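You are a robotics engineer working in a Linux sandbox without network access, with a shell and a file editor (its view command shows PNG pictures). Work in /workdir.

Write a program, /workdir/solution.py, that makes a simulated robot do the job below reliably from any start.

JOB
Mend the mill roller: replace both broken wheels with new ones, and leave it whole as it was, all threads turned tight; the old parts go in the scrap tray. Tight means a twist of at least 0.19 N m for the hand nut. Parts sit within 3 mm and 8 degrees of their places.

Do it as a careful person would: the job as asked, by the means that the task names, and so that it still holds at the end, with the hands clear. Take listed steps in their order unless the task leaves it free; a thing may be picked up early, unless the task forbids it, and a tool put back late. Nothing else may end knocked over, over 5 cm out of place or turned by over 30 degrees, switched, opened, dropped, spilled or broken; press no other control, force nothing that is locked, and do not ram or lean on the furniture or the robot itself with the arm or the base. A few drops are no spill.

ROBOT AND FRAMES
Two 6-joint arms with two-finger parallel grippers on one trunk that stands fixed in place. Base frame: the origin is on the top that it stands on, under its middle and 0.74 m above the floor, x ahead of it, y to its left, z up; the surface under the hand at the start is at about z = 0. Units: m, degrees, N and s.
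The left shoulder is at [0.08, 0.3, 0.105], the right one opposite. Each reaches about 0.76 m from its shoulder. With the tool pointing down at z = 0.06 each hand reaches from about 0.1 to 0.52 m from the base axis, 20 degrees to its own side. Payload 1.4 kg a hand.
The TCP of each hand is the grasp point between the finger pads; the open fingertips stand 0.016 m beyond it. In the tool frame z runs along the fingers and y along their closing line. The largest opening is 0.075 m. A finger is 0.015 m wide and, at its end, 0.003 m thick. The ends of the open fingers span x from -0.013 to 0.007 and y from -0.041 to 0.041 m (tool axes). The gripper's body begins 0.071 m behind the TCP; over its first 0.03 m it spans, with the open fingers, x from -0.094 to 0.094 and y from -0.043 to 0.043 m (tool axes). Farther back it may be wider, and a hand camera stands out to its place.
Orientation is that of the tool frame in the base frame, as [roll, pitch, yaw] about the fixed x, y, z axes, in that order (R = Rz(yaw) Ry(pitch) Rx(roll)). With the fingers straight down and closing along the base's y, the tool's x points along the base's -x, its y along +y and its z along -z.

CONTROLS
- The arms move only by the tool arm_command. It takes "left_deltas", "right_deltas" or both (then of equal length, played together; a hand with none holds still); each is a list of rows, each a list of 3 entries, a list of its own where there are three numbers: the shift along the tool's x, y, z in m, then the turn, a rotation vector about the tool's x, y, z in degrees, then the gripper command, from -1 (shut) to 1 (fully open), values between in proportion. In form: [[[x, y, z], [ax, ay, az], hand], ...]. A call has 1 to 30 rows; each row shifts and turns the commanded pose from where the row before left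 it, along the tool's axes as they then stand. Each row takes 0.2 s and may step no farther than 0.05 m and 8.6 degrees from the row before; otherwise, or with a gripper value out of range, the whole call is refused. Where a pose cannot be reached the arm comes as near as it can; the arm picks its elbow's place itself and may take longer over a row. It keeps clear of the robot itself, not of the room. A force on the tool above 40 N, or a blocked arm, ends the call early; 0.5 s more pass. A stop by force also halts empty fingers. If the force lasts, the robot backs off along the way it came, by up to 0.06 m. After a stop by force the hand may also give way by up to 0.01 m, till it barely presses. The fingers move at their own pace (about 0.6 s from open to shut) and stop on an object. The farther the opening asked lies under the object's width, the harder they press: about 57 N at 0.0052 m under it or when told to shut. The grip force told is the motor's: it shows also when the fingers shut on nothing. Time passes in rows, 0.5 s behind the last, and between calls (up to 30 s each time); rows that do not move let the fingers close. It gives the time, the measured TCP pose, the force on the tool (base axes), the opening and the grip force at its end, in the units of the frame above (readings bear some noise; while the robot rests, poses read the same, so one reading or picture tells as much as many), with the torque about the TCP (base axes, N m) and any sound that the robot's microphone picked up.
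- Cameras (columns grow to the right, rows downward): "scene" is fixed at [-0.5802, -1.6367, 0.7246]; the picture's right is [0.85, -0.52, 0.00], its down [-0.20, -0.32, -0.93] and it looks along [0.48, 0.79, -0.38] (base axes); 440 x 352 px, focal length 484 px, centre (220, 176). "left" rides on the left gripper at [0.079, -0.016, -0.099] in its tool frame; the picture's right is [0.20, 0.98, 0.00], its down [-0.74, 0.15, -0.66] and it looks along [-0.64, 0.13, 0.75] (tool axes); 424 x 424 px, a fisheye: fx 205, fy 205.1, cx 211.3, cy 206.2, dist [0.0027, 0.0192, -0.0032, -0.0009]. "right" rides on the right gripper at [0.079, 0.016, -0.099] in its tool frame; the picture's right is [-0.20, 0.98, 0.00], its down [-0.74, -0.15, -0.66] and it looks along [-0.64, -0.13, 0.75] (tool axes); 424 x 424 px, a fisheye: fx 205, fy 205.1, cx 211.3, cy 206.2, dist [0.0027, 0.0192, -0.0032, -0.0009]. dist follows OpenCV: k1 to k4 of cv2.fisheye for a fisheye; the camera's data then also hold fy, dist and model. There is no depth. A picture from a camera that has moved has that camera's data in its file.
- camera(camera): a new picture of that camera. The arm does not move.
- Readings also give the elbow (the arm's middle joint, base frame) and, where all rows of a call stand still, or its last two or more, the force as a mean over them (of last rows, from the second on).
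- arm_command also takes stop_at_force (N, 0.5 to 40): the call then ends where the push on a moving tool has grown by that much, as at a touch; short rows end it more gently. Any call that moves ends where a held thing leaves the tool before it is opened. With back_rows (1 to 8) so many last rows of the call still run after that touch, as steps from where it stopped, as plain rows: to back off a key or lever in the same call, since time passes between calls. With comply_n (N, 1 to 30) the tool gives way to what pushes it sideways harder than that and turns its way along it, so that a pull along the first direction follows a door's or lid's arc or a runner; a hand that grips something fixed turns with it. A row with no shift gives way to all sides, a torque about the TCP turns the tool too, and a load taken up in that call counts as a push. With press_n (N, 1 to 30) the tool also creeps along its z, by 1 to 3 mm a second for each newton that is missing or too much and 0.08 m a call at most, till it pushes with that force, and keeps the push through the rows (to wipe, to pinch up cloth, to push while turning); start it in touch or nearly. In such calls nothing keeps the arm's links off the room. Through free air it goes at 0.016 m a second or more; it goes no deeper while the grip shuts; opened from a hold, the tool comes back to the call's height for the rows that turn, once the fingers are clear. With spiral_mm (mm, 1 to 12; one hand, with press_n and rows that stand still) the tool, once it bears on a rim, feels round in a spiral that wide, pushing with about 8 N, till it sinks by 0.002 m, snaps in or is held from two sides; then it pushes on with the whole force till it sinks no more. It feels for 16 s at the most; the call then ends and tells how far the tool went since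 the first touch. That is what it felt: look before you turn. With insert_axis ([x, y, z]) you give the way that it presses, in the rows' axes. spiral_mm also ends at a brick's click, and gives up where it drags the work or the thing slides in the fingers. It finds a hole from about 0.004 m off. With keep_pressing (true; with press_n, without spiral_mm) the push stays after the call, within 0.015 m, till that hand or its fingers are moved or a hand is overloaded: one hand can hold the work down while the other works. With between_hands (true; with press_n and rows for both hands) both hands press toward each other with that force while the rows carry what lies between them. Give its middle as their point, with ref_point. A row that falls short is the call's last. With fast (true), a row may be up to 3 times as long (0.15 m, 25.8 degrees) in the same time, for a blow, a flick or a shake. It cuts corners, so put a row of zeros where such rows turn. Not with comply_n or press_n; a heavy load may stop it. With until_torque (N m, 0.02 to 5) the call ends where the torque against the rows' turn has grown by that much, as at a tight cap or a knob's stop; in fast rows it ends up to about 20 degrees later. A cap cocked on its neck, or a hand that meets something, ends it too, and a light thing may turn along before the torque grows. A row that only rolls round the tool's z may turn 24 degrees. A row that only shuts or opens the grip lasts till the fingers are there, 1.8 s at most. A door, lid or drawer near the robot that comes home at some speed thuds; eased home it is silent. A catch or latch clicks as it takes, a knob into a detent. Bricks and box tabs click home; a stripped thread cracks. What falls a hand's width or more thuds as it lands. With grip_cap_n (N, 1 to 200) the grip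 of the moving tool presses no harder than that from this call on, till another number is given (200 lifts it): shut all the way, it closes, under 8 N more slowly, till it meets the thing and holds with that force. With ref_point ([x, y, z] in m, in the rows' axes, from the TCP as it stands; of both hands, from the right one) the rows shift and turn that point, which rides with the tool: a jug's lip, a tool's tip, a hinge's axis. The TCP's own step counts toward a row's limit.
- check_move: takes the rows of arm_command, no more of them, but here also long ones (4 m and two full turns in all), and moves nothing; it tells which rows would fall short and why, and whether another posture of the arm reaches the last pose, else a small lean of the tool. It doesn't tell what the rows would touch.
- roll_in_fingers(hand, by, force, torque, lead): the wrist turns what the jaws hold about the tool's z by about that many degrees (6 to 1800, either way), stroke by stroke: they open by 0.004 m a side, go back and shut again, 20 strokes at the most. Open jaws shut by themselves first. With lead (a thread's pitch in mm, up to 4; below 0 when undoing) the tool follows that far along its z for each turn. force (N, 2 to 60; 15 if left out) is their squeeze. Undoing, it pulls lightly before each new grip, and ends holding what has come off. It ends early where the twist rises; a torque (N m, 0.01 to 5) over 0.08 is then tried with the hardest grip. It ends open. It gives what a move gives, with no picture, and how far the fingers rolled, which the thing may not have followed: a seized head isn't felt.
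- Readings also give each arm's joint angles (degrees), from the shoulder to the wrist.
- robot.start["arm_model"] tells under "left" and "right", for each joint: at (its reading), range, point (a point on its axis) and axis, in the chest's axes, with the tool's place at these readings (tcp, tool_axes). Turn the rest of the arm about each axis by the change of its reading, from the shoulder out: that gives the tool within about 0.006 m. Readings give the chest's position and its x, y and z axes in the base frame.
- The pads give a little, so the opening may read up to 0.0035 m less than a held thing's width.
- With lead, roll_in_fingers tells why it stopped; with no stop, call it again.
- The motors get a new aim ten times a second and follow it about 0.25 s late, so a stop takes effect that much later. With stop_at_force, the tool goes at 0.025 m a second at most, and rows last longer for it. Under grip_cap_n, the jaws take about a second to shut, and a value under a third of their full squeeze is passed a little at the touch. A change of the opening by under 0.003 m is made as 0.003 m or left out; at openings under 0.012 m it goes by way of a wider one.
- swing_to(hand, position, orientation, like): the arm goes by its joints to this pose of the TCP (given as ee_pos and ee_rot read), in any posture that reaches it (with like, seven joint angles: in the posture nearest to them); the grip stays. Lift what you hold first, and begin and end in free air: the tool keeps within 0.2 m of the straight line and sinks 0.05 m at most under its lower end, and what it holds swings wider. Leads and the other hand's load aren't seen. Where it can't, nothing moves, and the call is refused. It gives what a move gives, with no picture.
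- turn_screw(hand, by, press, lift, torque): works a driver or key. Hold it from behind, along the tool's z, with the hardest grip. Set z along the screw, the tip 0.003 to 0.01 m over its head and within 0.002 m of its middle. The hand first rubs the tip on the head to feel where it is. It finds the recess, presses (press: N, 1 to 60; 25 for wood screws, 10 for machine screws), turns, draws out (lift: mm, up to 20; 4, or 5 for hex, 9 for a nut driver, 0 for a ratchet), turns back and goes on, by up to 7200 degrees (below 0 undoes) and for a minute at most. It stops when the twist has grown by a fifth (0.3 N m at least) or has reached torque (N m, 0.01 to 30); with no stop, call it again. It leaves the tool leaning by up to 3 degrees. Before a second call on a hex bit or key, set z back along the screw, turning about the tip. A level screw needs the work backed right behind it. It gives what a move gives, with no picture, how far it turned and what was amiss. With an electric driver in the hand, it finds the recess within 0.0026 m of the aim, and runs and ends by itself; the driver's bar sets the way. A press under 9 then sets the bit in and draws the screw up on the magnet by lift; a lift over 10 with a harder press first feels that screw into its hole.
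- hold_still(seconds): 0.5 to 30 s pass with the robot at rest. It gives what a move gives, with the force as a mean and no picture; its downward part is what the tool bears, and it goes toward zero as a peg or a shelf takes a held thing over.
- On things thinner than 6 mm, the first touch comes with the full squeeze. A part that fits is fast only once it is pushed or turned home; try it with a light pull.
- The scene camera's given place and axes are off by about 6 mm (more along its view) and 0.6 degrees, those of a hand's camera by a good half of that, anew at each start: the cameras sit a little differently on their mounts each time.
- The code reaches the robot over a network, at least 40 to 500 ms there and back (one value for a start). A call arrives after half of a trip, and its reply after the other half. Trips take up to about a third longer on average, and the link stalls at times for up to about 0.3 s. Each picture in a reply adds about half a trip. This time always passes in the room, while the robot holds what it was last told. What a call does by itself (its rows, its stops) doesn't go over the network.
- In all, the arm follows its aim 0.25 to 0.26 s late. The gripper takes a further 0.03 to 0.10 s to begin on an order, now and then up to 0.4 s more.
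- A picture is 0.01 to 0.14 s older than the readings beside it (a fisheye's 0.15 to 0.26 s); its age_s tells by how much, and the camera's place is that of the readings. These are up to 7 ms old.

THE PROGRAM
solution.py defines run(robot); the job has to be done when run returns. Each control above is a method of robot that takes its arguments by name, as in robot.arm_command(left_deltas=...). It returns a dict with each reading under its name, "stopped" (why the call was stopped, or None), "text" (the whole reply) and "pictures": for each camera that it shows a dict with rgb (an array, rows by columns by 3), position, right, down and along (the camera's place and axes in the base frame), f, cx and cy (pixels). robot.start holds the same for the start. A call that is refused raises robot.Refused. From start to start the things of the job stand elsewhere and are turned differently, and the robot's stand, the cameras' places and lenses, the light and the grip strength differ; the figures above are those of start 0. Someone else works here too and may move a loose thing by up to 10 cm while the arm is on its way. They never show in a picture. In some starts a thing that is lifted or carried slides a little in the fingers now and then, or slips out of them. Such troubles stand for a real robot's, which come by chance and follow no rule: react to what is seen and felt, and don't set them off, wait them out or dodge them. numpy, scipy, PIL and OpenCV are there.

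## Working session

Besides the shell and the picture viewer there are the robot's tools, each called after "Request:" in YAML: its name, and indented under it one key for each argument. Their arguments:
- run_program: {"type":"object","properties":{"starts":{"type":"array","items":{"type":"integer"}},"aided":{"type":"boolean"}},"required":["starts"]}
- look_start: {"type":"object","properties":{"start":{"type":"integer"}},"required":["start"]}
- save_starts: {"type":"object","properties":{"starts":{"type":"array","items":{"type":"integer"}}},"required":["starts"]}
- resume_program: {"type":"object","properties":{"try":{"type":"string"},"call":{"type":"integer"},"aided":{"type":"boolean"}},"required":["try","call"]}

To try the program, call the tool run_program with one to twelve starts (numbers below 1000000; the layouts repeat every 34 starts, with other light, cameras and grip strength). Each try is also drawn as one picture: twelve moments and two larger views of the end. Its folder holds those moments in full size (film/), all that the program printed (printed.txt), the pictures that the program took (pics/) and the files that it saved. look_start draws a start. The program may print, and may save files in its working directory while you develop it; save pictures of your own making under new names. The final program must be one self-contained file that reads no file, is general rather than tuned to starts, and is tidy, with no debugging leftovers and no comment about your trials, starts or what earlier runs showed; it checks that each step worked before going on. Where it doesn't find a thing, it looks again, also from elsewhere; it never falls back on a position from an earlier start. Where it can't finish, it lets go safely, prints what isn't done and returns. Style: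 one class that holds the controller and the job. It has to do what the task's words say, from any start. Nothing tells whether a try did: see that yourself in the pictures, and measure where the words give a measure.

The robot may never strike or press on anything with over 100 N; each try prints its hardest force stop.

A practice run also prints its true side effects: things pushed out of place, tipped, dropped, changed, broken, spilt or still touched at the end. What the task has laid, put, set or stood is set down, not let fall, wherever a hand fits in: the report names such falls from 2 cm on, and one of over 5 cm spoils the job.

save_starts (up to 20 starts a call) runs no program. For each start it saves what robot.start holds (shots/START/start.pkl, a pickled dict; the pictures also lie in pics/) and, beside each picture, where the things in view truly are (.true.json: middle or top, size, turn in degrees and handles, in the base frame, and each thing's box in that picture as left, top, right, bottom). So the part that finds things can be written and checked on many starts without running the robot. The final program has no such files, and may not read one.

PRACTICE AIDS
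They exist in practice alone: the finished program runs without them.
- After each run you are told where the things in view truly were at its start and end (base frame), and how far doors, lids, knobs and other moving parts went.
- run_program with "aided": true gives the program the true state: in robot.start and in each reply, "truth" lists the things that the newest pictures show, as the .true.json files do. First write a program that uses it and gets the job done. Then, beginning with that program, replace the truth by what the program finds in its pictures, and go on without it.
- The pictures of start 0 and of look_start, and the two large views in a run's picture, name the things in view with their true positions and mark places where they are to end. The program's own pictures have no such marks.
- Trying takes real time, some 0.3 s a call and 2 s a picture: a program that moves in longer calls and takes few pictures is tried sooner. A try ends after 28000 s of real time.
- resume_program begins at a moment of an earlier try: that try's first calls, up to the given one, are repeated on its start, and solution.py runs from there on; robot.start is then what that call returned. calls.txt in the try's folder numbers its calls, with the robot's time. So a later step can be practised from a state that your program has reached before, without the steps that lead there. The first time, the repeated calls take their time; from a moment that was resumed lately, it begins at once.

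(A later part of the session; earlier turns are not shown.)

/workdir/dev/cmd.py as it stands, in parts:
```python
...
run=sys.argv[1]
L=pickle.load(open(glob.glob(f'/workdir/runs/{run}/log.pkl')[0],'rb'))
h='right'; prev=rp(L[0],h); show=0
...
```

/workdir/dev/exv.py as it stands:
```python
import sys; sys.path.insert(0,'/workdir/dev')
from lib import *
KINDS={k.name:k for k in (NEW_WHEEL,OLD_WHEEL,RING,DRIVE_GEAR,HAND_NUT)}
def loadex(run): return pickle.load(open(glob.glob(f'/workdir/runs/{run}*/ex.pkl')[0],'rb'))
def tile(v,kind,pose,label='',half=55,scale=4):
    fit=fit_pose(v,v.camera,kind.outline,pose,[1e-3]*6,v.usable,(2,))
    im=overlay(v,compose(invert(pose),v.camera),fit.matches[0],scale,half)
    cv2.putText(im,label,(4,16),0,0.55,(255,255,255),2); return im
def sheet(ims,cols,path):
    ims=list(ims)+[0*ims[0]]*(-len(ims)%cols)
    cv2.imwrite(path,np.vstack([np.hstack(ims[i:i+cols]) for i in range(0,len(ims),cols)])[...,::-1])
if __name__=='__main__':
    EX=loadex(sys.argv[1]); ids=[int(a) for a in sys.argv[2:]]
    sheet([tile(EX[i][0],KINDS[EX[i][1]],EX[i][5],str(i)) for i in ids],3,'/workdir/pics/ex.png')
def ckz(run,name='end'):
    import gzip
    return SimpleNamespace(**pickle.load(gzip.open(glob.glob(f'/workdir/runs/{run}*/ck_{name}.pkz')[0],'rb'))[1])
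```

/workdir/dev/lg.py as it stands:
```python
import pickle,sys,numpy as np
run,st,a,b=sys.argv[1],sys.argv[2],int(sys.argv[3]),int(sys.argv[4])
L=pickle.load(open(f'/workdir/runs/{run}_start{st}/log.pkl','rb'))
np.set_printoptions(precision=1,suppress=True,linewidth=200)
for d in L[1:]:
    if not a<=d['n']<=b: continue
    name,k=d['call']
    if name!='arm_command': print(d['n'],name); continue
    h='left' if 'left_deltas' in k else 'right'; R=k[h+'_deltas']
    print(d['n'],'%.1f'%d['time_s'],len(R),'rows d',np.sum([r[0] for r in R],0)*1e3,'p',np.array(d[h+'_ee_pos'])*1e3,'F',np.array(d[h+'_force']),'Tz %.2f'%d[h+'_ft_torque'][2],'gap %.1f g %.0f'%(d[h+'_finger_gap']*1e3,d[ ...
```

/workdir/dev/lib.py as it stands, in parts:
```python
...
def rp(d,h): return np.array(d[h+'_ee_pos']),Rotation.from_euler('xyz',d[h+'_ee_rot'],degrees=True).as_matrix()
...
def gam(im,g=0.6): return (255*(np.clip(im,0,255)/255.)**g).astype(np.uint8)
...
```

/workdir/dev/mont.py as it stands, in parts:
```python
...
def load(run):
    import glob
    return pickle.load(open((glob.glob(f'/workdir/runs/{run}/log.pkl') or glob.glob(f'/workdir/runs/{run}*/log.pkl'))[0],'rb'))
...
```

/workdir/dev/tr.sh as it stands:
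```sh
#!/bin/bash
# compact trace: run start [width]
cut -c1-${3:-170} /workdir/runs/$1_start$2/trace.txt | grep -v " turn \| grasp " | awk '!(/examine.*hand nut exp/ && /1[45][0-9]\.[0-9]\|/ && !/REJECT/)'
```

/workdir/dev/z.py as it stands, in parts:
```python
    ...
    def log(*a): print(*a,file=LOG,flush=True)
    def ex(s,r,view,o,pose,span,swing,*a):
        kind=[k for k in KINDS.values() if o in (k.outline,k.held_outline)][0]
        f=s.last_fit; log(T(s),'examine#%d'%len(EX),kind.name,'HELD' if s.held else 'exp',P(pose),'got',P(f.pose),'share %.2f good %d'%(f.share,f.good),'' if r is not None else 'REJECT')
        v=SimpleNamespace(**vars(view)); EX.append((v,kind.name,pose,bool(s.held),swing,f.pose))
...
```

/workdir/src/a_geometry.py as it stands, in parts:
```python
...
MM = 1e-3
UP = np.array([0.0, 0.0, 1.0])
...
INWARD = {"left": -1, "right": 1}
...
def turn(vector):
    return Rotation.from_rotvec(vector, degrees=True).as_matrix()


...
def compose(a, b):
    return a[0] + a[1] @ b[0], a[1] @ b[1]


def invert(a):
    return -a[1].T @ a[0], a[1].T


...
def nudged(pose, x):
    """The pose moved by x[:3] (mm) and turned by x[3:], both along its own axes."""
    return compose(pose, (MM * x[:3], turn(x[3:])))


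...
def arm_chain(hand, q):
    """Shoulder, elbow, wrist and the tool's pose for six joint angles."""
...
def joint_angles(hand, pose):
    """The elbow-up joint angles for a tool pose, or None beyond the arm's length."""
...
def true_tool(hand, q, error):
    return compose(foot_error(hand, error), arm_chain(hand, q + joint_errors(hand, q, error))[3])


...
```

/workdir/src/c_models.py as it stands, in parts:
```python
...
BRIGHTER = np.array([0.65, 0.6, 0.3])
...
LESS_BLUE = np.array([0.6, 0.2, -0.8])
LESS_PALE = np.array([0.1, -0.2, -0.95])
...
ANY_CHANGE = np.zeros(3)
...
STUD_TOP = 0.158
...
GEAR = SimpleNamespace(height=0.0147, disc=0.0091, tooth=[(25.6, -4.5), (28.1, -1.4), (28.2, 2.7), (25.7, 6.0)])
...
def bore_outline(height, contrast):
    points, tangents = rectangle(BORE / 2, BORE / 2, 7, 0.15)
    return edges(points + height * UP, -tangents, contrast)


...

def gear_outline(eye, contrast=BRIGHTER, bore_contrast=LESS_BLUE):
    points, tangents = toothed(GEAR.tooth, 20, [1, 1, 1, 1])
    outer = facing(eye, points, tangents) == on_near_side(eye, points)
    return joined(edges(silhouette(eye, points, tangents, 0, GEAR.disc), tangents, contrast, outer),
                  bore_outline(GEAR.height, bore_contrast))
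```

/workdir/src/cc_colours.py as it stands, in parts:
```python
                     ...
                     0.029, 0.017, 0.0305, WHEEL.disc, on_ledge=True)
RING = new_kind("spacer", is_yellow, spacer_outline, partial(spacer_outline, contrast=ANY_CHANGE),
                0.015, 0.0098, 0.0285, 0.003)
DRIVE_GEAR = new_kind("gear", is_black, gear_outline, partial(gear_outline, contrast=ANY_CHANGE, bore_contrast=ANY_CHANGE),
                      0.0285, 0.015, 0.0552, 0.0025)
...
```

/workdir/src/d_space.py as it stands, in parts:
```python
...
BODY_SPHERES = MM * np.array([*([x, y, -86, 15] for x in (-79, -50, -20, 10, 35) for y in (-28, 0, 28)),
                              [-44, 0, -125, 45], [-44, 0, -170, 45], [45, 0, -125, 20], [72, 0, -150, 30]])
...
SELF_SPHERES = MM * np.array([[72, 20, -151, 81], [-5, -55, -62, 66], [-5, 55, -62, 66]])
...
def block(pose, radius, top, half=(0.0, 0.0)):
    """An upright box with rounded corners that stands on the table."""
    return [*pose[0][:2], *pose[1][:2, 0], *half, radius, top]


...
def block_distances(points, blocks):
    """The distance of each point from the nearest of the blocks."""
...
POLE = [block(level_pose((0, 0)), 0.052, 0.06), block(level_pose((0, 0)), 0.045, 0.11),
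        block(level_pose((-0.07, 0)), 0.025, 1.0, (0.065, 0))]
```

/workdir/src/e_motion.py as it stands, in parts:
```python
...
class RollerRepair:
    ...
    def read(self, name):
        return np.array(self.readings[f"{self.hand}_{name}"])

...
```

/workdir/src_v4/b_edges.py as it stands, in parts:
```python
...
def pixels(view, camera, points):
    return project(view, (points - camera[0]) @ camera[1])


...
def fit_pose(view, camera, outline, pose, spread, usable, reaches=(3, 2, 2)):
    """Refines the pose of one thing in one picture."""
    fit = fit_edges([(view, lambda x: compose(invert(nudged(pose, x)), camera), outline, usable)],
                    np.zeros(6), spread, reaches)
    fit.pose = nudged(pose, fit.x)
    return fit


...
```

View /workdir/pics/ex.png

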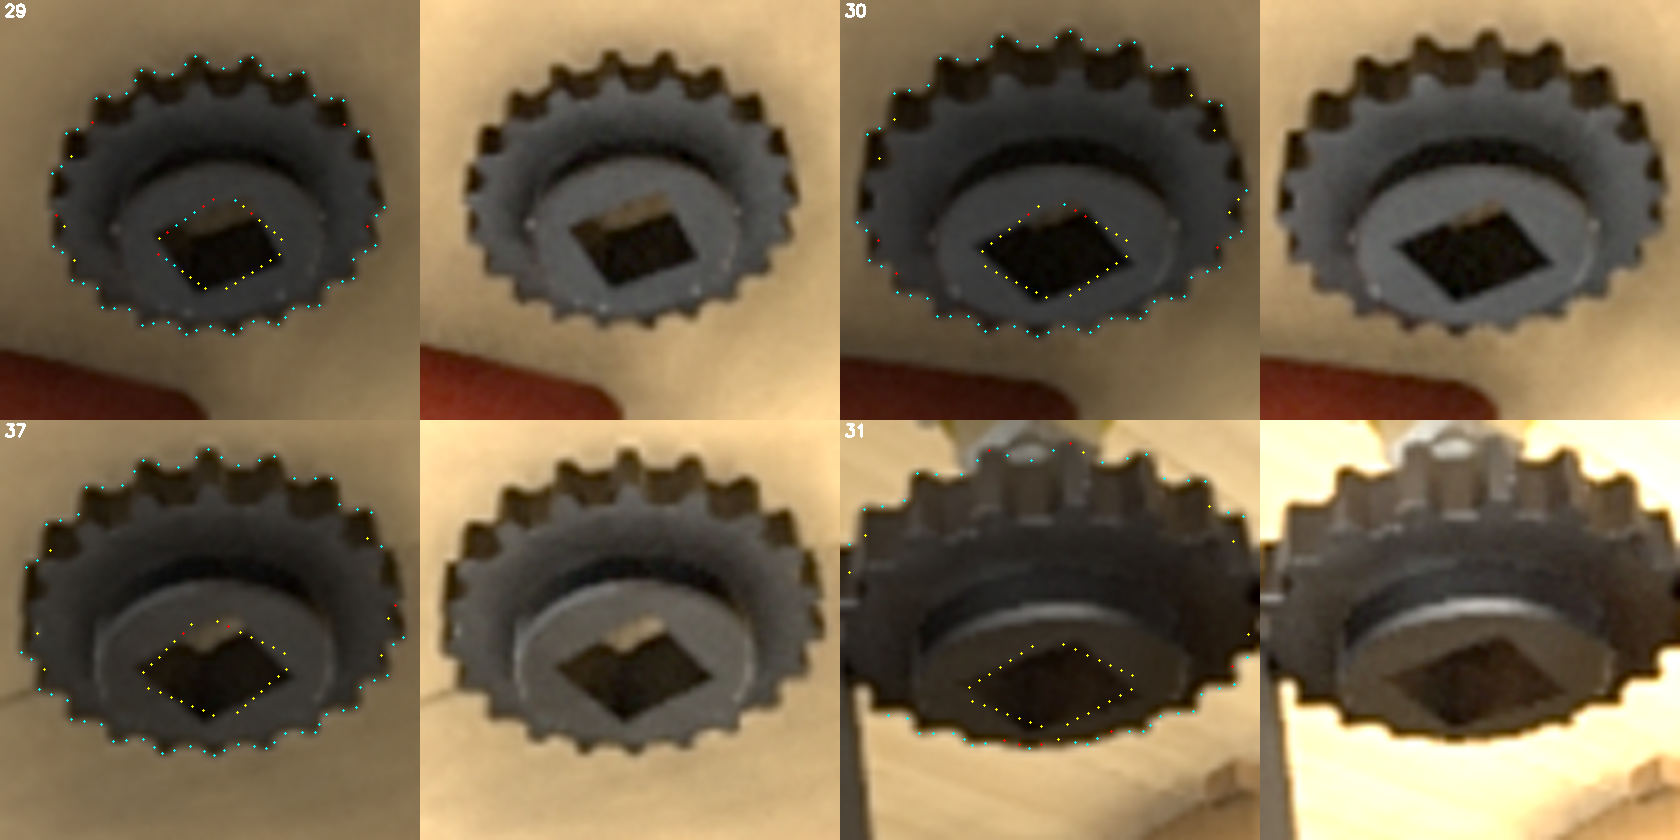

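```bash
cd /workdir/dev && cat > g1.py <<'EOF'
from exv import *
res={}
for f in sorted(glob.glob('/workdir/runs/02[1-4]*/ex.pkl')):
    name=f.split('/')[3]
    for i,e in enumerate(pickle.load(open(f,'rb'))):
        v,k,pose,_,sw,got=e
        if k not in('gear','new wheel') or pose[0][2]>0.1: continue
        if fit_pose(v,v.camera,KINDS[k].outline,got,[1]*6,v.usable).share<0.5: continue
        out=[]
        for o in ([partial(gear_outline,bore_contrast=c) for c in (LESS_PALE,ANY_CHANGE)] if k=='gear' else [wheel_outline]):
            out.append([fit_pose(v,v.camera,o,nudged(got,np.r_[0,0,0,0,0,a]),(3,3,3,1,1,3),v.usable).good for a in (range(0,90,18) if k=='gear' else (0,45))])
        if k=='gear': print(name,i,*out)
        else: res.setdefault(k,[]).append(out[0][0]-out[0][1])
print(sorted(res['new wheel']))
EOF
python3 g1.py | awk 'NR%2==0' | head -60
```

```text
022_start1 35 [79, 63, 62, 61, 65] [83, 64, 64, 62, 68]
022_start2 42 [85, 65, 64, 62, 67] [85, 65, 65, 65, 67]
022_start27 33 [80, 65, 64, 65, 65] [85, 67, 64, 66, 71]
024_start11 34 [81, 68, 63, 69, 68] [87, 68, 63, 67, 71]
024_start13 36 [82, 66, 65, 65, 65] [84, 68, 66, 65, 66]
024_start16 38 [82, 66, 67, 66, 66] [88, 69, 66, 66, 69]
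024_start18 21 [78, 62, 69, 65, 64] [84, 67, 70, 68, 66]
024_start18 24 [73, 63, 63, 63, 66] [82, 69, 68, 65, 66]
024_start18 26 [74, 68, 63, 67, 63] [83, 71, 68, 70, 68]
024_start18 47 [74, 67, 64, 62, 68] [83, 67, 66, 62, 71]
024_start2 34 [86, 69, 69, 64, 68] [87, 69, 68, 64, 67]
024_start20 32 [78, 67, 65, 64, 65] [87, 69, 65, 69, 67]
024_start25 32 [81, 70, 64, 63, 66] [84, 72, 66, 68, 68]
024_start3 36 [75, 69, 70, 63, 65] [81, 70, 67, 61, 65]
024_start5 29 [71, 68, 66, 68, 88] [71, 66, 65, 69, 88]
024_start5 36 [68, 65, 67, 69, 81] [68, 65, 66, 70, 86]
024_start5 43 [64, 66, 64, 66, 79] [67, 65, 64, 67, 88]
024_start5 50 [65, 61, 61, 67, 78] [66, 61, 61, 69, 86]
024_start5 57 [64, 63, 63, 66, 81] [65, 62, 63, 68, 87]
024_start5 64 [69, 66, 65, 71, 81] [70, 63, 65, 69, 87]
024_start5 71 [65, 63, 62, 67, 79] [68, 67, 66, 68, 86]
024_start5 78 [66, 64, 66, 67, 82] [69, 63, 67, 70, 88]
024_start5 85 [66, 62, 66, 67, 79] [68, 62, 62, 68, 86]
024_start5 92 [68, 63, 69, 66, 80] [69, 64, 65, 70, 88]
024_start5 99 [66, 66, 63, 67, 79] [70, 65, 66, 69, 88]
[13, 17, 17, 18, 18, 18, 18, 18, 18, 19, 20, 20, 20, 21, 21, 21, 21, 21, 21, 21, 21, 21, 21, 22, 22, 22, 22, 22, 22, 22, 22, 22, 22, 22, 22, 22, 22, 23, 23, 23, 23, 23, 23, 23, 23, 23, 23, 23, 23, 23, 23, 23, 23, 23, 23, 23, 23, 23, 23, 23, 23, 23, 23, 23, 23, 24, 24, 24, 24, 24, 24, 24, 24, 24, 24, 24, 24, 24, 24, 24, 24, 24, 24, 25, 25, 25, 25, 26]
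```

```bash
cd /workdir && python3 - <<'EOF'
def sub(path, old, new):
    s=open(path).read()
    assert s.count(old)==1, (path, old, s.count(old))
    open(path,'w').write(s.replace(old,new))
sub('src/c_models.py',"def gear_outline(eye, contrast=BRIGHTER, bore_contrast=LESS_BLUE):","def gear_outline(eye, contrast=BRIGHTER):")
sub('src/c_models.py',"bore_outline(GEAR.height, bore_contrast))","bore_outline(GEAR.height, ANY_CHANGE))")
sub('src/cc_colours.py',"contrast=ANY_CHANGE, bore_contrast=ANY_CHANGE)","contrast=ANY_CHANGE)")
EOF
cat src/cc_colours.py | sed -n 52,90p; python3 dev/lg.py 024 10 195 203; python3 dev/lg.py 024 32 203 209; python3 dev/lg.py 024 18 214 217;  python3 dev/lg.py 024 18 228 230; ls runs/024_start10/pics | grep png | sed -n '30,44p' | tr '\n' ' '; ls runs/024_start32/pics | grep png | tail -12 | tr '\n' ' '
```

```text
    return (tint[..., 2] < -0.6) & (tint[..., 1] > 0.1) & (tint[..., 0] < 0.05) & ~is_blue(tint)


def is_rusty(tint):
    return (tint[..., 0] > 0.12) & (tint[..., 2] < -0.4) & (tint[..., 1] < 0.12)


def new_kind(name, colour, outline, held_outline, radius, height, width, grip, period=90, on_ledge=False):
    """width: where it is held; grip: the fingertips' height above its foot; period: its symmetry;
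    on_ledge: it is held by its hub, with the fingertips on the disc round it."""
    return SimpleNamespace(**locals())


NEW_WHEEL = new_kind("new wheel", is_silver, wheel_outline, held_wheel_outline,
                     0.029, 0.017, 0.0305, WHEEL.disc, on_ledge=True)
OLD_WHEEL = new_kind("broken wheel", is_rusty, partial(wheel_outline, contrast=BRIGHTER), held_wheel_outline,
                     0.029, 0.017, 0.0305, WHEEL.disc, on_ledge=True)
RING = new_kind("spacer", is_yellow, spacer_outline, partial(spacer_outline, contrast=ANY_CHANGE),
                0.015, 0.0098, 0.0285, 0.003)
DRIVE_GEAR = new_kind("gear", is_black, gear_outline, partial(gear_outline, contrast=ANY_CHANGE),
                      0.0285, 0.015, 0.0552, 0.0025)
HAND_NUT = new_kind("hand nut", is_blue, nut_outline, nut_outline, 0.024, 0.0275, 0.0473, 0.003, period=72)
# The parts that come off, from the top down, with the height of each one's seat.
PILE = ((HAND_NUT, NUT_SEAT), (DRIVE_GEAR, 0.133), (RING, 0.123), (OLD_WHEEL, 0.1065), (RING, 0.0965), (OLD_WHEEL, 0.08))


def new_part(kind, seat, pose=None):
    """pose: of its foot, if known; exact: whether that is more than a sighting; hold: its pose in the tool."""
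    return SimpleNamespace(kind=kind, seat=seat, pose=pose, exact=False, hold=None, last_place=None)


def grasp(kind, pose, heading, lean):
    """The tool pose that holds a part standing at this pose; the nut's widest place isn't its middle."""
    axes = attitude(heading, lean)
    ahead = 0.005 * math.cos(math.radians(5 * (heading - yaw_of(pose)))) - 0.002 if kind is HAND_NUT else 0.0
    tips = pose[0] + about_z(heading) @ [ahead, 0, kind.grip + FINGER[2, 0] * abs(math.sin(math.radians(lean)))]
    return tips - TIP * axes[:, 2], axes
195 354.3 2 rows d [0.  0.6 0. ] p [ 217.  -137.4  142.3] F [-0.9 -1.2 -2. ] Tz 0.08 gap 50.0 g 0 
196 355.5 2 rows d [0. 0. 0.] p [ 216.7 -137.   142.3] F [-1.  -1.2 -0.2] Tz 0.03 gap 38.0 g 0 grip_cap_n=200 
197 357.0 5 rows d [0. 0. 0.] p [ 216.1 -136.8  139.3] F [0.8 0.6 1.6] Tz 0.00 gap 38.0 g 0 press_n=2 
198 358.2 2 rows d [0. 0. 0.] p [ 217.8 -138.   139. ] F [-0.2 -0.2  0.5] Tz -0.01 gap 30.8 g 34 grip_cap_n=40 
199 360.8 7 rows d [-19.1   1.3 -58.2] p [ 215.6 -138.2  199. ] F [ 0.5 -0.7 -0.3] Tz 0.02 gap 0.0 g 46 ): the held thing left the tool; the comma
200 362.1 2 rows d [0. 0. 0.] p [ 215.9 -138.5  198.9] F [ 0.5  0.4 -0.4] Tz 0.04 gap 74.8 g 0 grip_cap_n=200 
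201 363.8 5 rows d [ 25.6   0.5 -57. ] p [ 187.2 -172.2  242.5] F [-1.2  0.6 -2.1] Tz -0.03 gap 74.8 g 0 
202 camera
203 367.0 11 rows d [ 15.8 194.5  -5.4] p [   4.4 -136.1  247.6] F [-1.8  0.6  1.5] Tz -0.03 gap 74.8 g 0 
203 402.1 2 rows d [-0.4  0.3 -0.1] p [ 224.8 -202.4  153.9] F [-1.7 -0.7 -0.9] Tz -0.01 gap 74.3 g 0 
204 404.0 2 rows d [0. 0. 0.] p [ 224.5 -202.   153.9] F [ 0.1 -0.6  1.2] Tz 0.00 gap 55.1 g 37 grip_cap_n=40 
205 406.2 5 rows d [ -8.8  -1.  -35.1] p [ 224.6 -201.6  189.7] F [-0.4 -0.3 -0.7] Tz 0.01 gap 20.1 g 0 ): the held thing left the tool; the comma
206 407.8 2 rows d [0. 0. 0.] p [ 224.  -201.4  189.1] F [-0.2 -0.3 -1.7] Tz -0.01 gap 75.0 g 0 grip_cap_n=200 
207 409.5 4 rows d [ 11.9  -1.6 -52.1] p [ 201.9 -216.8  234.5] F [-1.  -0.1 -1.8] Tz -0.03 gap 75.0 g 0 
208 camera
209 413.7 13 rows d [ -2.4 215.3  -8.1] p [  14.7 -150.6  240.8] F [-0.8  0.2  0.6] Tz 0.03 gap 75.0 g 0 
214 384.1 2 rows d [0. 0. 0.] p [ 223.4 -201.2  151.7] F [-1.3 -0.6  0.1] Tz 0.04 gap 54.9 g 35 grip_cap_n=40 
215 385.8 5 rows d [ -8.1   0.5 -35.3] p [ 222.1 -203.1  187. ] F [-0.8 -1.1 -4.2] Tz -0.01 gap 54.9 g 35 
216 389.8 13 rows d [-110.9  -30.4  144.4] p [ 364.2 -158.2   99.2] F [-1.6 -1.  -2. ] Tz 0.00 gap 20.7 g 0 d): the held thing left the tool; the comm
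217 391.2 2 rows d [0. 0. 0.] p [ 364.2 -158.4   99.3] F [-0.4  0.7 -0.1] Tz -0.03 gap 75.0 g 0 grip_cap_n=200 
228 406.8 2 rows d [0. 0. 0.] p [ 379.1 -164.4   16.7] F [ 0.8 -0.2  1.2] Tz 0.00 gap 54.9 g 35 grip_cap_n=40 
229 409.3 6 rows d [-15.2  -0.9 -58.3] p [ 378.8 -163.4   76.2] F [-0.3 -0.3  0.6] Tz 0.00 gap 25.1 g 0 ): the held thing left the tool; the comma
230 410.8 2 rows d [0. 0. 0.] p [ 378.8 -163.4   76.2] F [-0.5  0.4  0.4] Tz 0.00 gap 74.5 g 0 grip_cap_n=200 
142_right.png 151_right.png 160_right.png 169_right.png 178_right.png 186_right.png 202_right.png 219_right.png 238_right.png 240_right.png 242_right.png 244_right.png 246_right.png 249_right.png 251_right.png 196_right.png 205_right.png 214_right.png 222_right.png 229_right.png 249_right.png 251_right.png 253_right.png 255_right.png 257_right.png 259_right.png 261_right.png 
```

```bash
cd /workdir && ls runs/024_start32/pics | grep right.png | tr '\n' ' '; python3 - <<'EOF'
import cv2,glob,numpy as np
def g(p): return (255*(cv2.imread(p)/255.)**0.7).astype(np.uint8)
a=g('runs/024_start10/pics/202_right.png')
L=sorted(glob.glob('runs/024_start32/pics/*_right.png'))
b=g([p for p in L if int(p.split('/')[-1][:3])>=200][-7])
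cv2.imwrite('pics/two.png',cv2.resize(np.hstack([a,b]),None,fx=1.7,fy=1.7,interpolation=cv2.INTER_CUBIC))
EOF
```

```text
000_right.png 013_right.png 018_right.png 020_right.png 023_right.png 025_right.png 028_right.png 030_right.png 033_right.png 035_right.png 038_right.png 041_right.png 043_right.png 046_right.png 048_right.png 051_right.png 053_right.png 063_right.png 071_right.png 079_right.png 087_right.png 095_right.png 104_right.png 112_right.png 119_right.png 127_right.png 135_right.png 144_right.png 152_right.png 161_right.png 169_right.png 178_right.png 187_right.png 196_right.png 205_right.png 214_right.png 222_right.png 229_right.png 249_right.png 251_right.png 253_right.png 255_right.png 257_right.png 259_right.png 261_right.png 
```

View /workdir/pics/two.png

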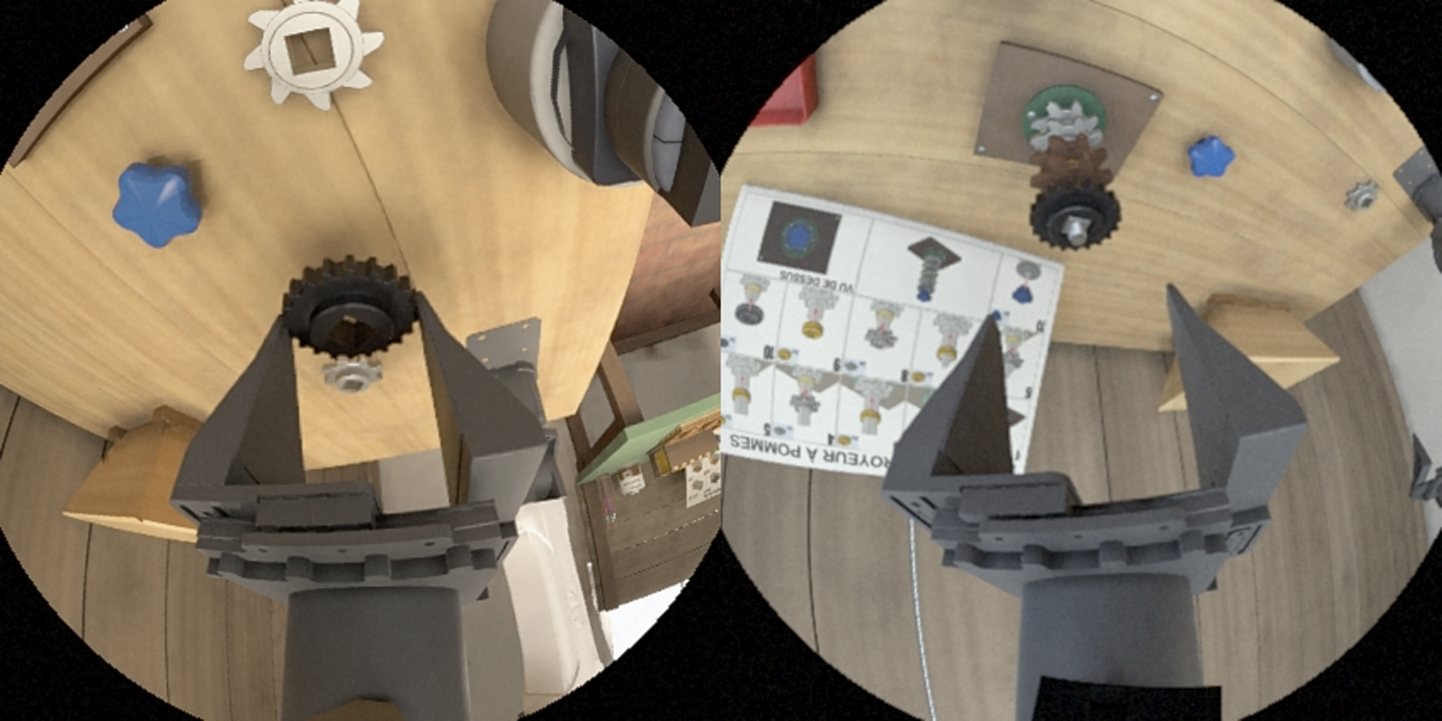

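```bash
cd /workdir && dev/tr.sh 022 13 150 | tail -22 | grep -v "==\|TROUBLE" | head; cd dev; python3 - <<'EOF'
from exv import *
EX=loadex('022_start13')
ims=[]
for e in EX[-6:]:
    v,k,pose,held,sw,got=e
    c=np.clip(pixels(v,v.camera,got[0]+0.012*UP).astype(int),50,370)
    ims.append(cv2.resize(gam(v.rgb[c[1]-50:c[1]+50,c[0]-50:c[0]+50].astype(float),0.7),(400,400),interpolation=cv2.INTER_CUBIC))
EX=loadex('024_start13')
for e in [e for e in EX if e[1]=='hand nut' and (e[3] or e[2][0][2]<0.1)][-2:]:
    v,k,pose,held,sw,got=e
    c=np.clip(pixels(v,v.camera,got[0]+0.012*UP).astype(int),50,370)
    ims.append(cv2.resize(gam(v.rgb[c[1]-50:c[1]+50,c[0]-50:c[0]+50].astype(float),0.7),(400,400),interpolation=cv2.INTER_CUBIC))
sheet(ims,4,'/workdir/pics/ex.png')
EOF
python3 - <<'EOF'
import json
t=json.load(open('/workdir/shots/1/pics/000_scene.true.json'))
for x in t['things']:
    if x['name'] in('hand nut','drive gear','spacer'): print(x)
EOF
```

```text
 179  384s examine#17 hand nut exp (216.4 -152.2 157.8|10.5 t0.0) got (217.6 -154.5 157.4|1.4 t0.0) share 0.03 good 2 {'nut': 0.03} REJECT
 180  388s nut range 15 [-77.5  75. ]
 187  401s examine#18 hand nut exp (216.4 -152.2 157.8|10.5 t0.0) got (219.3 -150.1 158.5|-6.5 t0.1) share 0.07 good 5 {'nut': 0.07} REJECT
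 189  406s nut range 15 [-77.5  75. ]
 196  419s examine#19 hand nut exp (216.4 -152.2 157.8|10.5 t0.0) got (218.7 -154.5 157.4|1.6 t0.0) share 0.03 good 2 {'nut': 0.03} REJECT
 198  424s nut range 15 [-77.5  75. ]
 204  436s examine#20 hand nut exp (216.4 -152.2 157.8|10.5 t0.0) got (218.7 -151.7 157.8|10.8 t0.1) share 0.03 good 2 {'nut': 0.03} REJECT
 206  441s nut range 15 [-77.5  75. ]
 213  454s examine#21 hand nut exp (216.4 -152.2 157.8|10.5 t0.0) got (217.5 -154.5 157.4|-2.2 t0.0) share 0.03 good 2 {'nut': 0.03} REJECT
 215  459s nut range 15 [-77.5  75. ]
{'name': 'drive gear', 'centre': [0.225, -0.2, 0.141], 'size': [0.056, 0.056, 0.015], 'yaw': -90.0, 'tilt': 0, 'foot_top_z': [0.133, 0.148], 'box': [253, 173, 273, 182]}
{'name': 'hand nut', 'centre': [0.223, -0.2, 0.163], 'size': [0.048, 0.046, 0.028], 'yaw': -90.0, 'tilt': 0, 'foot_top_z': [0.149, 0.177], 'box': [254, 162, 271, 175]}
```

View /workdir/pics/ex.png

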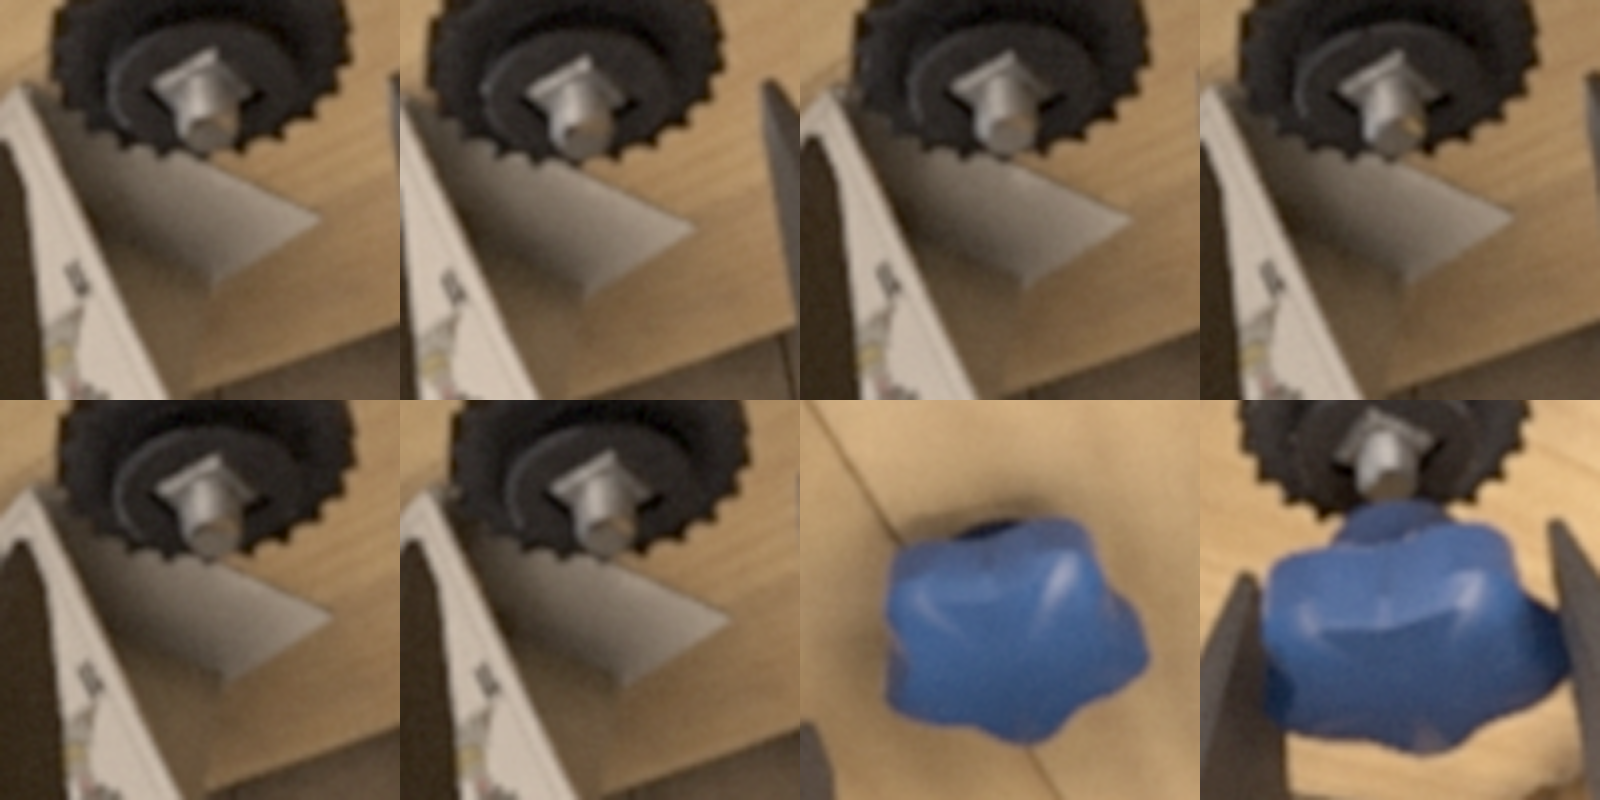

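```bash
cd /workdir && dev/tr.sh 024 10 150 | grep -A 22 SLIP | grep -v "==" | cut -c1-140; dev/tr.sh 024 18 170 | grep -B1 -A3 "OOR" | head -40; dev/tr.sh 024 3 150 | grep -B8 -A6 "missed"
```

```text
 199  361s SLIP broken wheel (201.5 -147.0 168.8|90.6 t0.9)
 199  361s TROUBLE the broken wheel slipped out of the fingers
 214  378s survey tray (174.6 -449.4 0.0|90.0 t0.0)
 214  378s find broken wheel (185.0 -536.9 0.0|0.0 t0.0)
 217  383s examine#15 broken wheel exp (185.0 -536.9 0.0|0.0 t0.0) got (189.5 -537.1 5.0|-21.5 t1.1) share 0.22 good 23 REJECT
 217  383s TROUBLE the broken wheel is not where it was
 220  387s find broken wheel (208.8 -534.2 0.0|0.0 t0.0)
 223  392s examine#16 broken wheel exp (208.8 -534.2 0.0|0.0 t0.0) got (209.0 -537.2 -0.1|20.4 t0.9) share 0.28 good 28 REJECT
 223  392s TROUBLE the broken wheel is not where it was
 226  397s find broken wheel (201.4 -538.1 0.0|0.0 t0.0)
 229  401s examine#17 broken wheel exp (201.4 -538.1 0.0|0.0 t0.0) got (209.1 -538.6 1.6|-21.6 t0.4) share 0.20 good 20 REJECT
 229  401s TROUBLE the broken wheel is not where it was
 232  405s find broken wheel (197.4 -538.1 0.0|0.0 t0.0)
 235  410s examine#18 broken wheel exp (197.4 -538.1 0.0|0.0 t0.0) got (207.7 -537.5 2.3|22.8 t0.2) share 0.23 good 24 REJECT
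 235  410s TROUBLE the broken wheel is not where it was
 238  414s find broken wheel (201.3 -534.2 0.0|0.0 t0.0)
 241  419s examine#19 broken wheel exp (201.3 -534.2 0.0|0.0 t0.0) got (207.2 -540.0 2.2|-17.4 t0.3) share 0.26 good 27 REJECT
 241  419s TROUBLE the broken wheel is not where it was
 339  599s examine#29 new wheel exp (132.7 -204.9 -0.0|33.3 t0.0) got (126.4 -213.6 -2.7|33.1 t2.0) share 1.00 good 96 
 340  601s OOR row 1 (row 1: the arm would meet the robot's body; short by 0.01 m and 2.0 degrees) (168.8 -152.9 66.9|128.5 t160.4)
 340  601s TROUBLE the arm does not get to a pose
 340  601s == mount new wheel 6
 342  606s OOR row 13 (row 13: joint 4 at its end (1 is at the shoulder); short by 0.008 m and 4.0 degrees) (151.4 -184.5 197.9|-145.5 t168.7)
 342  606s TROUBLE the arm does not get to a pose
 342  606s == mount new wheel 6
 345  611s examine#30 new wheel exp (126.4 -213.6 -2.7|33.1 t0.0) got (132.4 -206.2 -0.6|33.0 t0.8) share 1.00 good 115 
 347  617s examine#31 new wheel exp (132.4 -206.2 -0.6|33.0 t0.0) got (132.7 -205.1 0.5|33.3 t0.1) share 0.97 good 99 
 348  619s OOR row 1 (row 1: the arm would meet the robot's body; short by 0.005 m and 0.0 degrees) (133.1 -208.9 51.4|-75.2 t175.6)
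 348  619s TROUBLE the arm does not get to a pose
 348  619s == mount new wheel 6
 351  625s examine#32 new wheel exp (132.7 -205.1 0.5|33.3 t0.0) got (132.6 -205.2 -0.6|32.9 t0.3) share 0.97 good 103 
 330  623s press (6,) {} (227.4 -198.1 95.6|-89.6 t0.3) [ 1.4 -0.4  8.3]
 332  626s == mount new wheel 7
 335  632s examine#28 new wheel exp (106.7 -154.8 0.0|0.0 t0.0) got (107.8 -152.8 -0.6|36.5 t0.8) share 0.94 good 98 
 337  635s examine#29 new wheel exp (107.8 -152.8 -0.6|36.5 t0.0) got (108.8 -153.6 0.4|36.6 t0.5) share 0.93 good 89 
 338  637s OOR row 3 (row 3: the arm would meet the robot's body; short by 0.004 m and 0.0 degrees) (111.8 -157.2 34.1|-59.4 t160.2)
 339  638s OOR row 1 (row 1: the arm would meet the robot's body; short by 0.005 m and 0.0 degrees) (111.8 -157.2 34.1|-59.4 t160.2)
 340  639s OOR row 1 (row 1: the arm would meet the robot's body; short by 0.005 m and 0.0 degrees) (111.8 -157.2 34.1|-59.4 t160.2)
 341  640s OOR row 1 (row 1: the arm would meet the robot's body; short by 0.005 m and 0.0 degrees) (111.8 -157.2 34.1|-59.4 t160.2)
 342  642s TROUBLE the fingers missed the new wheel
 342  642s == mount new wheel 7
 345  645s examine#30 new wheel exp (108.8 -153.6 0.4|36.6 t0.0) got (108.1 -152.6 -0.6|36.7 t0.5) share 0.96 good 101 
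 347  648s examine#31 new wheel exp (108.1 -152.6 -0.6|36.7 t0.0) got (108.1 -152.9 0.1|36.6 t0.8) share 0.94 good 95 
 353  657s press (2,) {'rows': 5}  [ 0.4 -0.6  0.9]
 354  658s take gap 30.5 at (108.1 -152.9 2.4|36.6 t0.0) hold [ 2.72  0.   24.43]
 357  665s examine#32 new wheel HELD (226.9 -196.6 170.5|-89.0 t0.3) got (226.0 -196.7 168.3|-89.6 t1.2) share 0.77 good 89 
```

```bash
cd /workdir/dev && sed -n '/== mount new wheel 6/,+14p' ../runs/024_start18/trace.txt | head -16 | cut -c1-160; python3 lg.py 024 18 334 342; cat > oor.py <<'EOF'
from lib import *
for f in sorted(glob.glob(f'/workdir/runs/{sys.argv[1]}*/log.pkl')):
  L=pickle.load(open(f,'rb')); last=None
  for d in L[1:]:
    for k in d:
      if 'out of reach' in k and 'body' in str(d[k]):
        h=k.split()[0]; p=rp(d,h); q=joint_angles(h,p); S,E,W,_=arm_chain(h,q)
        if last is not None and np.linalg.norm(last-p[0])<0.003: continue
        last=p[0]
        c=p[0]+SELF_SPHERES[:,:3]*[1,INWARD[h],1]@p[1].T
        own=(np.linalg.norm(c-np.linspace(S,E,14)[:,None],axis=-1)-SELF_SPHERES[:,3]).min(0)
        P=p[0]+BODY_SPHERES[:,:3]@p[1].T
        print(f.split('/')[3],d['n'],(p[0]/MM).round(),q.round(),'own',(own/MM).round(),'pole',((block_distances(P,POLE)-BODY_SPHERES[:,3]).min()/MM).round(),'gap %.0f'%(d[h+'_finger_gap']/MM))
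EOF
python3 oor.py 024
```

```text
 334  583s == mount new wheel 6
 335  584s grasp new wheel roll 55 lean 0
 337  592s examine#28 new wheel exp (128.6 -208.8 0.0|0.0 t0.0) got (132.7 -204.9 -0.0|33.3 t0.4) share 1.00 good 107 
 337  592s grasp new wheel roll -109 lean 15
 339  599s examine#29 new wheel exp (132.7 -204.9 -0.0|33.3 t0.0) got (126.4 -213.6 -2.7|33.1 t2.0) share 1.00 good 96 
 340  601s OOR row 1 (row 1: the arm would meet the robot's body; short by 0.01 m and 2.0 degrees) (168.8 -152.9 66.9|128.5 t160.4)
 340  601s TROUBLE the arm does not get to a pose
 340  601s == mount new wheel 6
 341  602s grasp new wheel roll 71 lean -15
 342  606s OOR row 13 (row 13: joint 4 at its end (1 is at the shoulder); short by 0.008 m and 4.0 degrees) (151.4 -184.5 197.9|-145.5 t168.7)
 342  606s TROUBLE the arm does not get to a pose
 342  606s == mount new wheel 6
 343  607s grasp new wheel roll 71 lean -15
 345  611s examine#30 new wheel exp (126.4 -213.6 -2.7|33.1 t0.0) got (132.4 -206.2 -0.6|33.0 t0.8) share 1.00 good 115 
 345  611s grasp new wheel roll 53 lean 5
 348  619s == mount new wheel 6
334 583.2 2 rows d [-12.8  -0.3 -48.7] p [ 191.5 -460.4   78.3] F [-1.5  0.2 -2.5] Tz -0.03 gap 44.5 g 0 
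335 584.5 2 rows d [0. 0. 0.] p [ 191.4 -460.9   79.3] F [0.5 0.4 1.1] Tz -0.01 gap 49.6 g 0 grip_cap_n=200 
336 592.2 30 rows d [ 92.7 325.9 -35.1] p [ 132.1 -209.5   83.4] F [-0.5 -0.4  1.7] Tz -0.04 gap 49.6 g 0 
337 camera
338 599.3 25 rows d [ -41.3 -210.6   21.5] p [ 173.1 -153.3   66. ] F [-0.9 20.8 27.6] Tz 1.05 gap 50.9 g 9 
339 camera
340 600.6 8 rows d [-10.9 -76.   35.1] p [ 173.6 -152.8   66. ] F [-2.1 16.7 26.7] Tz 1.09 gap 50.9 g 9 
341 601.7 2 rows d [0. 0. 0.] p [ 173.8 -152.6   65.9] F [-2.  16.8 27.1] Tz 1.06 gap 50.9 g 9 grip_cap_n=200 
342 605.7 27 rows d [ 17.8  59.1 -21.7] p [ 154.4 -184.7  196.4] F [-1.  -0.4 -2.3] Tz -0.05 gap 49.6 g 0 
024_start18 340 [ 174. -153.   66.] [ 54. -32. 141.  61. 107. 105.] own [144.  38. 142.] pole 72.0 gap 51
024_start18 348 [ 134. -209.   50.] [ 60. -30. 143.  64.  86. -43.] own [ 9. 80. -3.] pole 116.0 gap 50
024_start3 338 [ 110. -161.   33.] [ 65. -31. 147.  54.  73. -55.] own [ 18. 103.  14.] pole 94.0 gap 50
```

```bash
cd /workdir/dev && ls ../runs/024_start18/film; cat > rep.py <<'EOF'
from exv import *
run,n=sys.argv[1],int(sys.argv[2])
L=pickle.load(open(glob.glob(f'/workdir/runs/{run}/log.pkl')[0],'rb')); C=ckz(run); h=C.hand
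i=[d.get('n') for d in L].index(n); p=rp(L[i-1],h)
print([ (k,str(v)[:150]) for k,v in L[i].items() if 'reach' in k or 'stop' in k])
for s,a,g in L[i]['call'][1][h+'_deltas']:
    p=compose(p,(np.array(s),turn(a))); q=joint_angles(h,p); t=true_tool(h,q,C.arms[h].error)
    P=t[0]+BODY_SPHERES[:,:3]@t[1].T; cam=compose(t,C.arms[h].mount)[0]; S,E,W,_=arm_chain(h,q)
    B=[block(C.roller,0.012,STUD_TOP),block(C.roller,0.029,0.08)]
    c=p[0]+SELF_SPHERES[:,:3]*[1,INWARD[h],1]@p[1].T
    own=(np.linalg.norm(c-np.linspace(S,E,14)[:,None],axis=-1)-SELF_SPHERES[:,3]).min()
    print((t[0]/MM).round(),q.round(),'body %.0f cam %.0f own %.0f'%((block_distances(P,B)-BODY_SPHERES[:,3]).min()/MM,block_distances(cam[None],B)[0]/MM-22,own/MM),'axis in tool',(compose(invert(t),(C.roller[0]+STUD_TOP*UP,np.eye(3)))[0]/MM).round())
t=true_tool(h,joint_angles(h,rp(L[i],h)),C.arms[h].error); print('ended',t[0]/MM,joint_angles(h,rp(L[i],h)).round(),[(compose(invert(t),(C.roller[0]+z*UP,np.eye(3)))[0]/MM).round() for z in (0.08,STUD_TOP)])
EOF
python3 rep.py 024_start18 338; python3 - <<'EOF'
from exv import *
EX=loadex('024_start18'); cv2.imwrite('/workdir/pics/two.png',cv2.resize(np.hstack([gam(EX[i][0].rgb.astype(float),0.7) for i in (28,29)]),None,fx=1.6,fy=1.6)[...,::-1])
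EOF
```

```text
00_0s.png
01_34s.png
02_80s.png
03_119s.png
04_191s.png
05_272s.png
06_420s.png
07_576s.png
08_712s.png
09_834s.png
10_1033s.png
11_1147s.pngTraceback (most recent call last):
  File "/workdir/dev/rep.py", line 4, in <module>
    i=[d.get('n') for d in L].index(n); p=rp(L[i-1],h)
                                          ~~^^^^^^^^^^
  File "/workdir/dev/lib.py", line 5, in rp
    def rp(d,h): return np.array(d[h+'_ee_pos']),Rotation.from_euler('xyz',d[h+'_ee_rot'],degrees=True).as_matrix()
                                 ~^^^^^^^^^^^^^
KeyError: 'right_ee_pos'
```

View /workdir/pics/two.png

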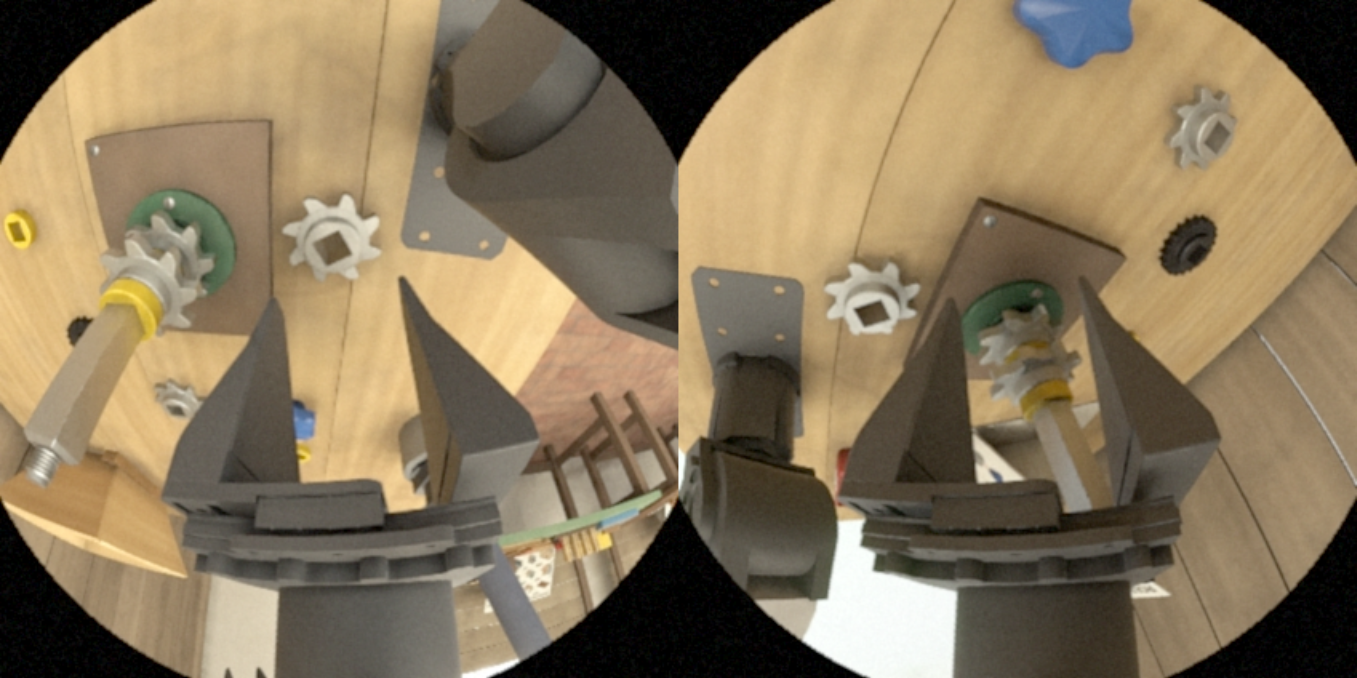

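```bash
cd /workdir/dev && sed -i "s/p=rp(L\[i-1\],h)/p=rp([d for d in L[:i] if h+'_ee_pos' in d][-1],h)/" rep.py && python3 rep.py 024_start18 338 | tail -16
```

```text
[214. -85. 199.] [54. -6. 93. 76. 96. 23.] body 113 cam 138 own 99 axis in tool [  63. -104.   21.]
[207. -95. 187.] [54. -9. 98. 74. 98. 30.] body 106 cam 140 own 108 axis in tool [  36. -104.   17.]
[ 200. -104.  175.] [ 54. -12. 103.  74. 100.  38.] body 100 cam 142 own 116 axis in tool [  10. -100.   13.]
[ 193. -114.  163.] [ 54. -14. 107.  73. 101.  45.] body 91 cam 144 own 121 axis in tool [-14. -91.   8.]
[ 186. -124.  151.] [ 54. -16. 112.  73. 103.  52.] body 80 cam 146 own 105 axis in tool [-35. -79.   2.]
[ 179. -134.  139.] [ 54. -18. 116.  73. 104.  60.] body 68 cam 148 own 89 axis in tool [-54. -63.  -5.]
[ 172. -143.  127.] [ 54. -20. 120.  73. 105.  68.] body 57 cam 149 own 73 axis in tool [-69. -45. -13.]
[ 165. -153.  115.] [ 54. -22. 124.  73. 105.  75.] body 46 cam 149 own 58 axis in tool [-81. -25. -22.]
[ 158. -163.  103.] [ 54. -24. 128.  74. 106.  83.] body 35 cam 148 own 43 axis in tool [-88.  -3. -33.]
[ 151. -172.   90.] [ 54. -26. 131.  74. 106.  90.] body 24 cam 146 own 29 axis in tool [-91.  18. -44.]
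[ 144. -182.   78.] [ 54. -28. 135.  74. 105.  98.] body 11 cam 142 own 16 axis in tool [-90.  40. -57.]
[ 137. -192.   66.] [ 54. -30. 139.  75. 105. 105.] body 10 cam 133 own 5 axis in tool [-85.  60. -72.]
[ 130. -201.   54.] [ 53. -32. 143.  75. 104. 112.] body 23 cam 123 own -2 axis in tool [-76.  78. -87.]
[ 130. -201.   54.] [ 53. -32. 143.  75. 104. 112.] body 23 cam 123 own -2 axis in tool [-76.  78. -87.]
[ 130. -201.   54.] [ 53. -32. 143.  75. 104. 112.] body 23 cam 123 own -2 axis in tool [-76.  78. -87.]
ended [ 168.3437 -153.4285   66.8977] [ 54. -32. 141.  61. 107. 104.] [array([-73.,  12.,   7.]), array([-91.,  30., -67.])]
```

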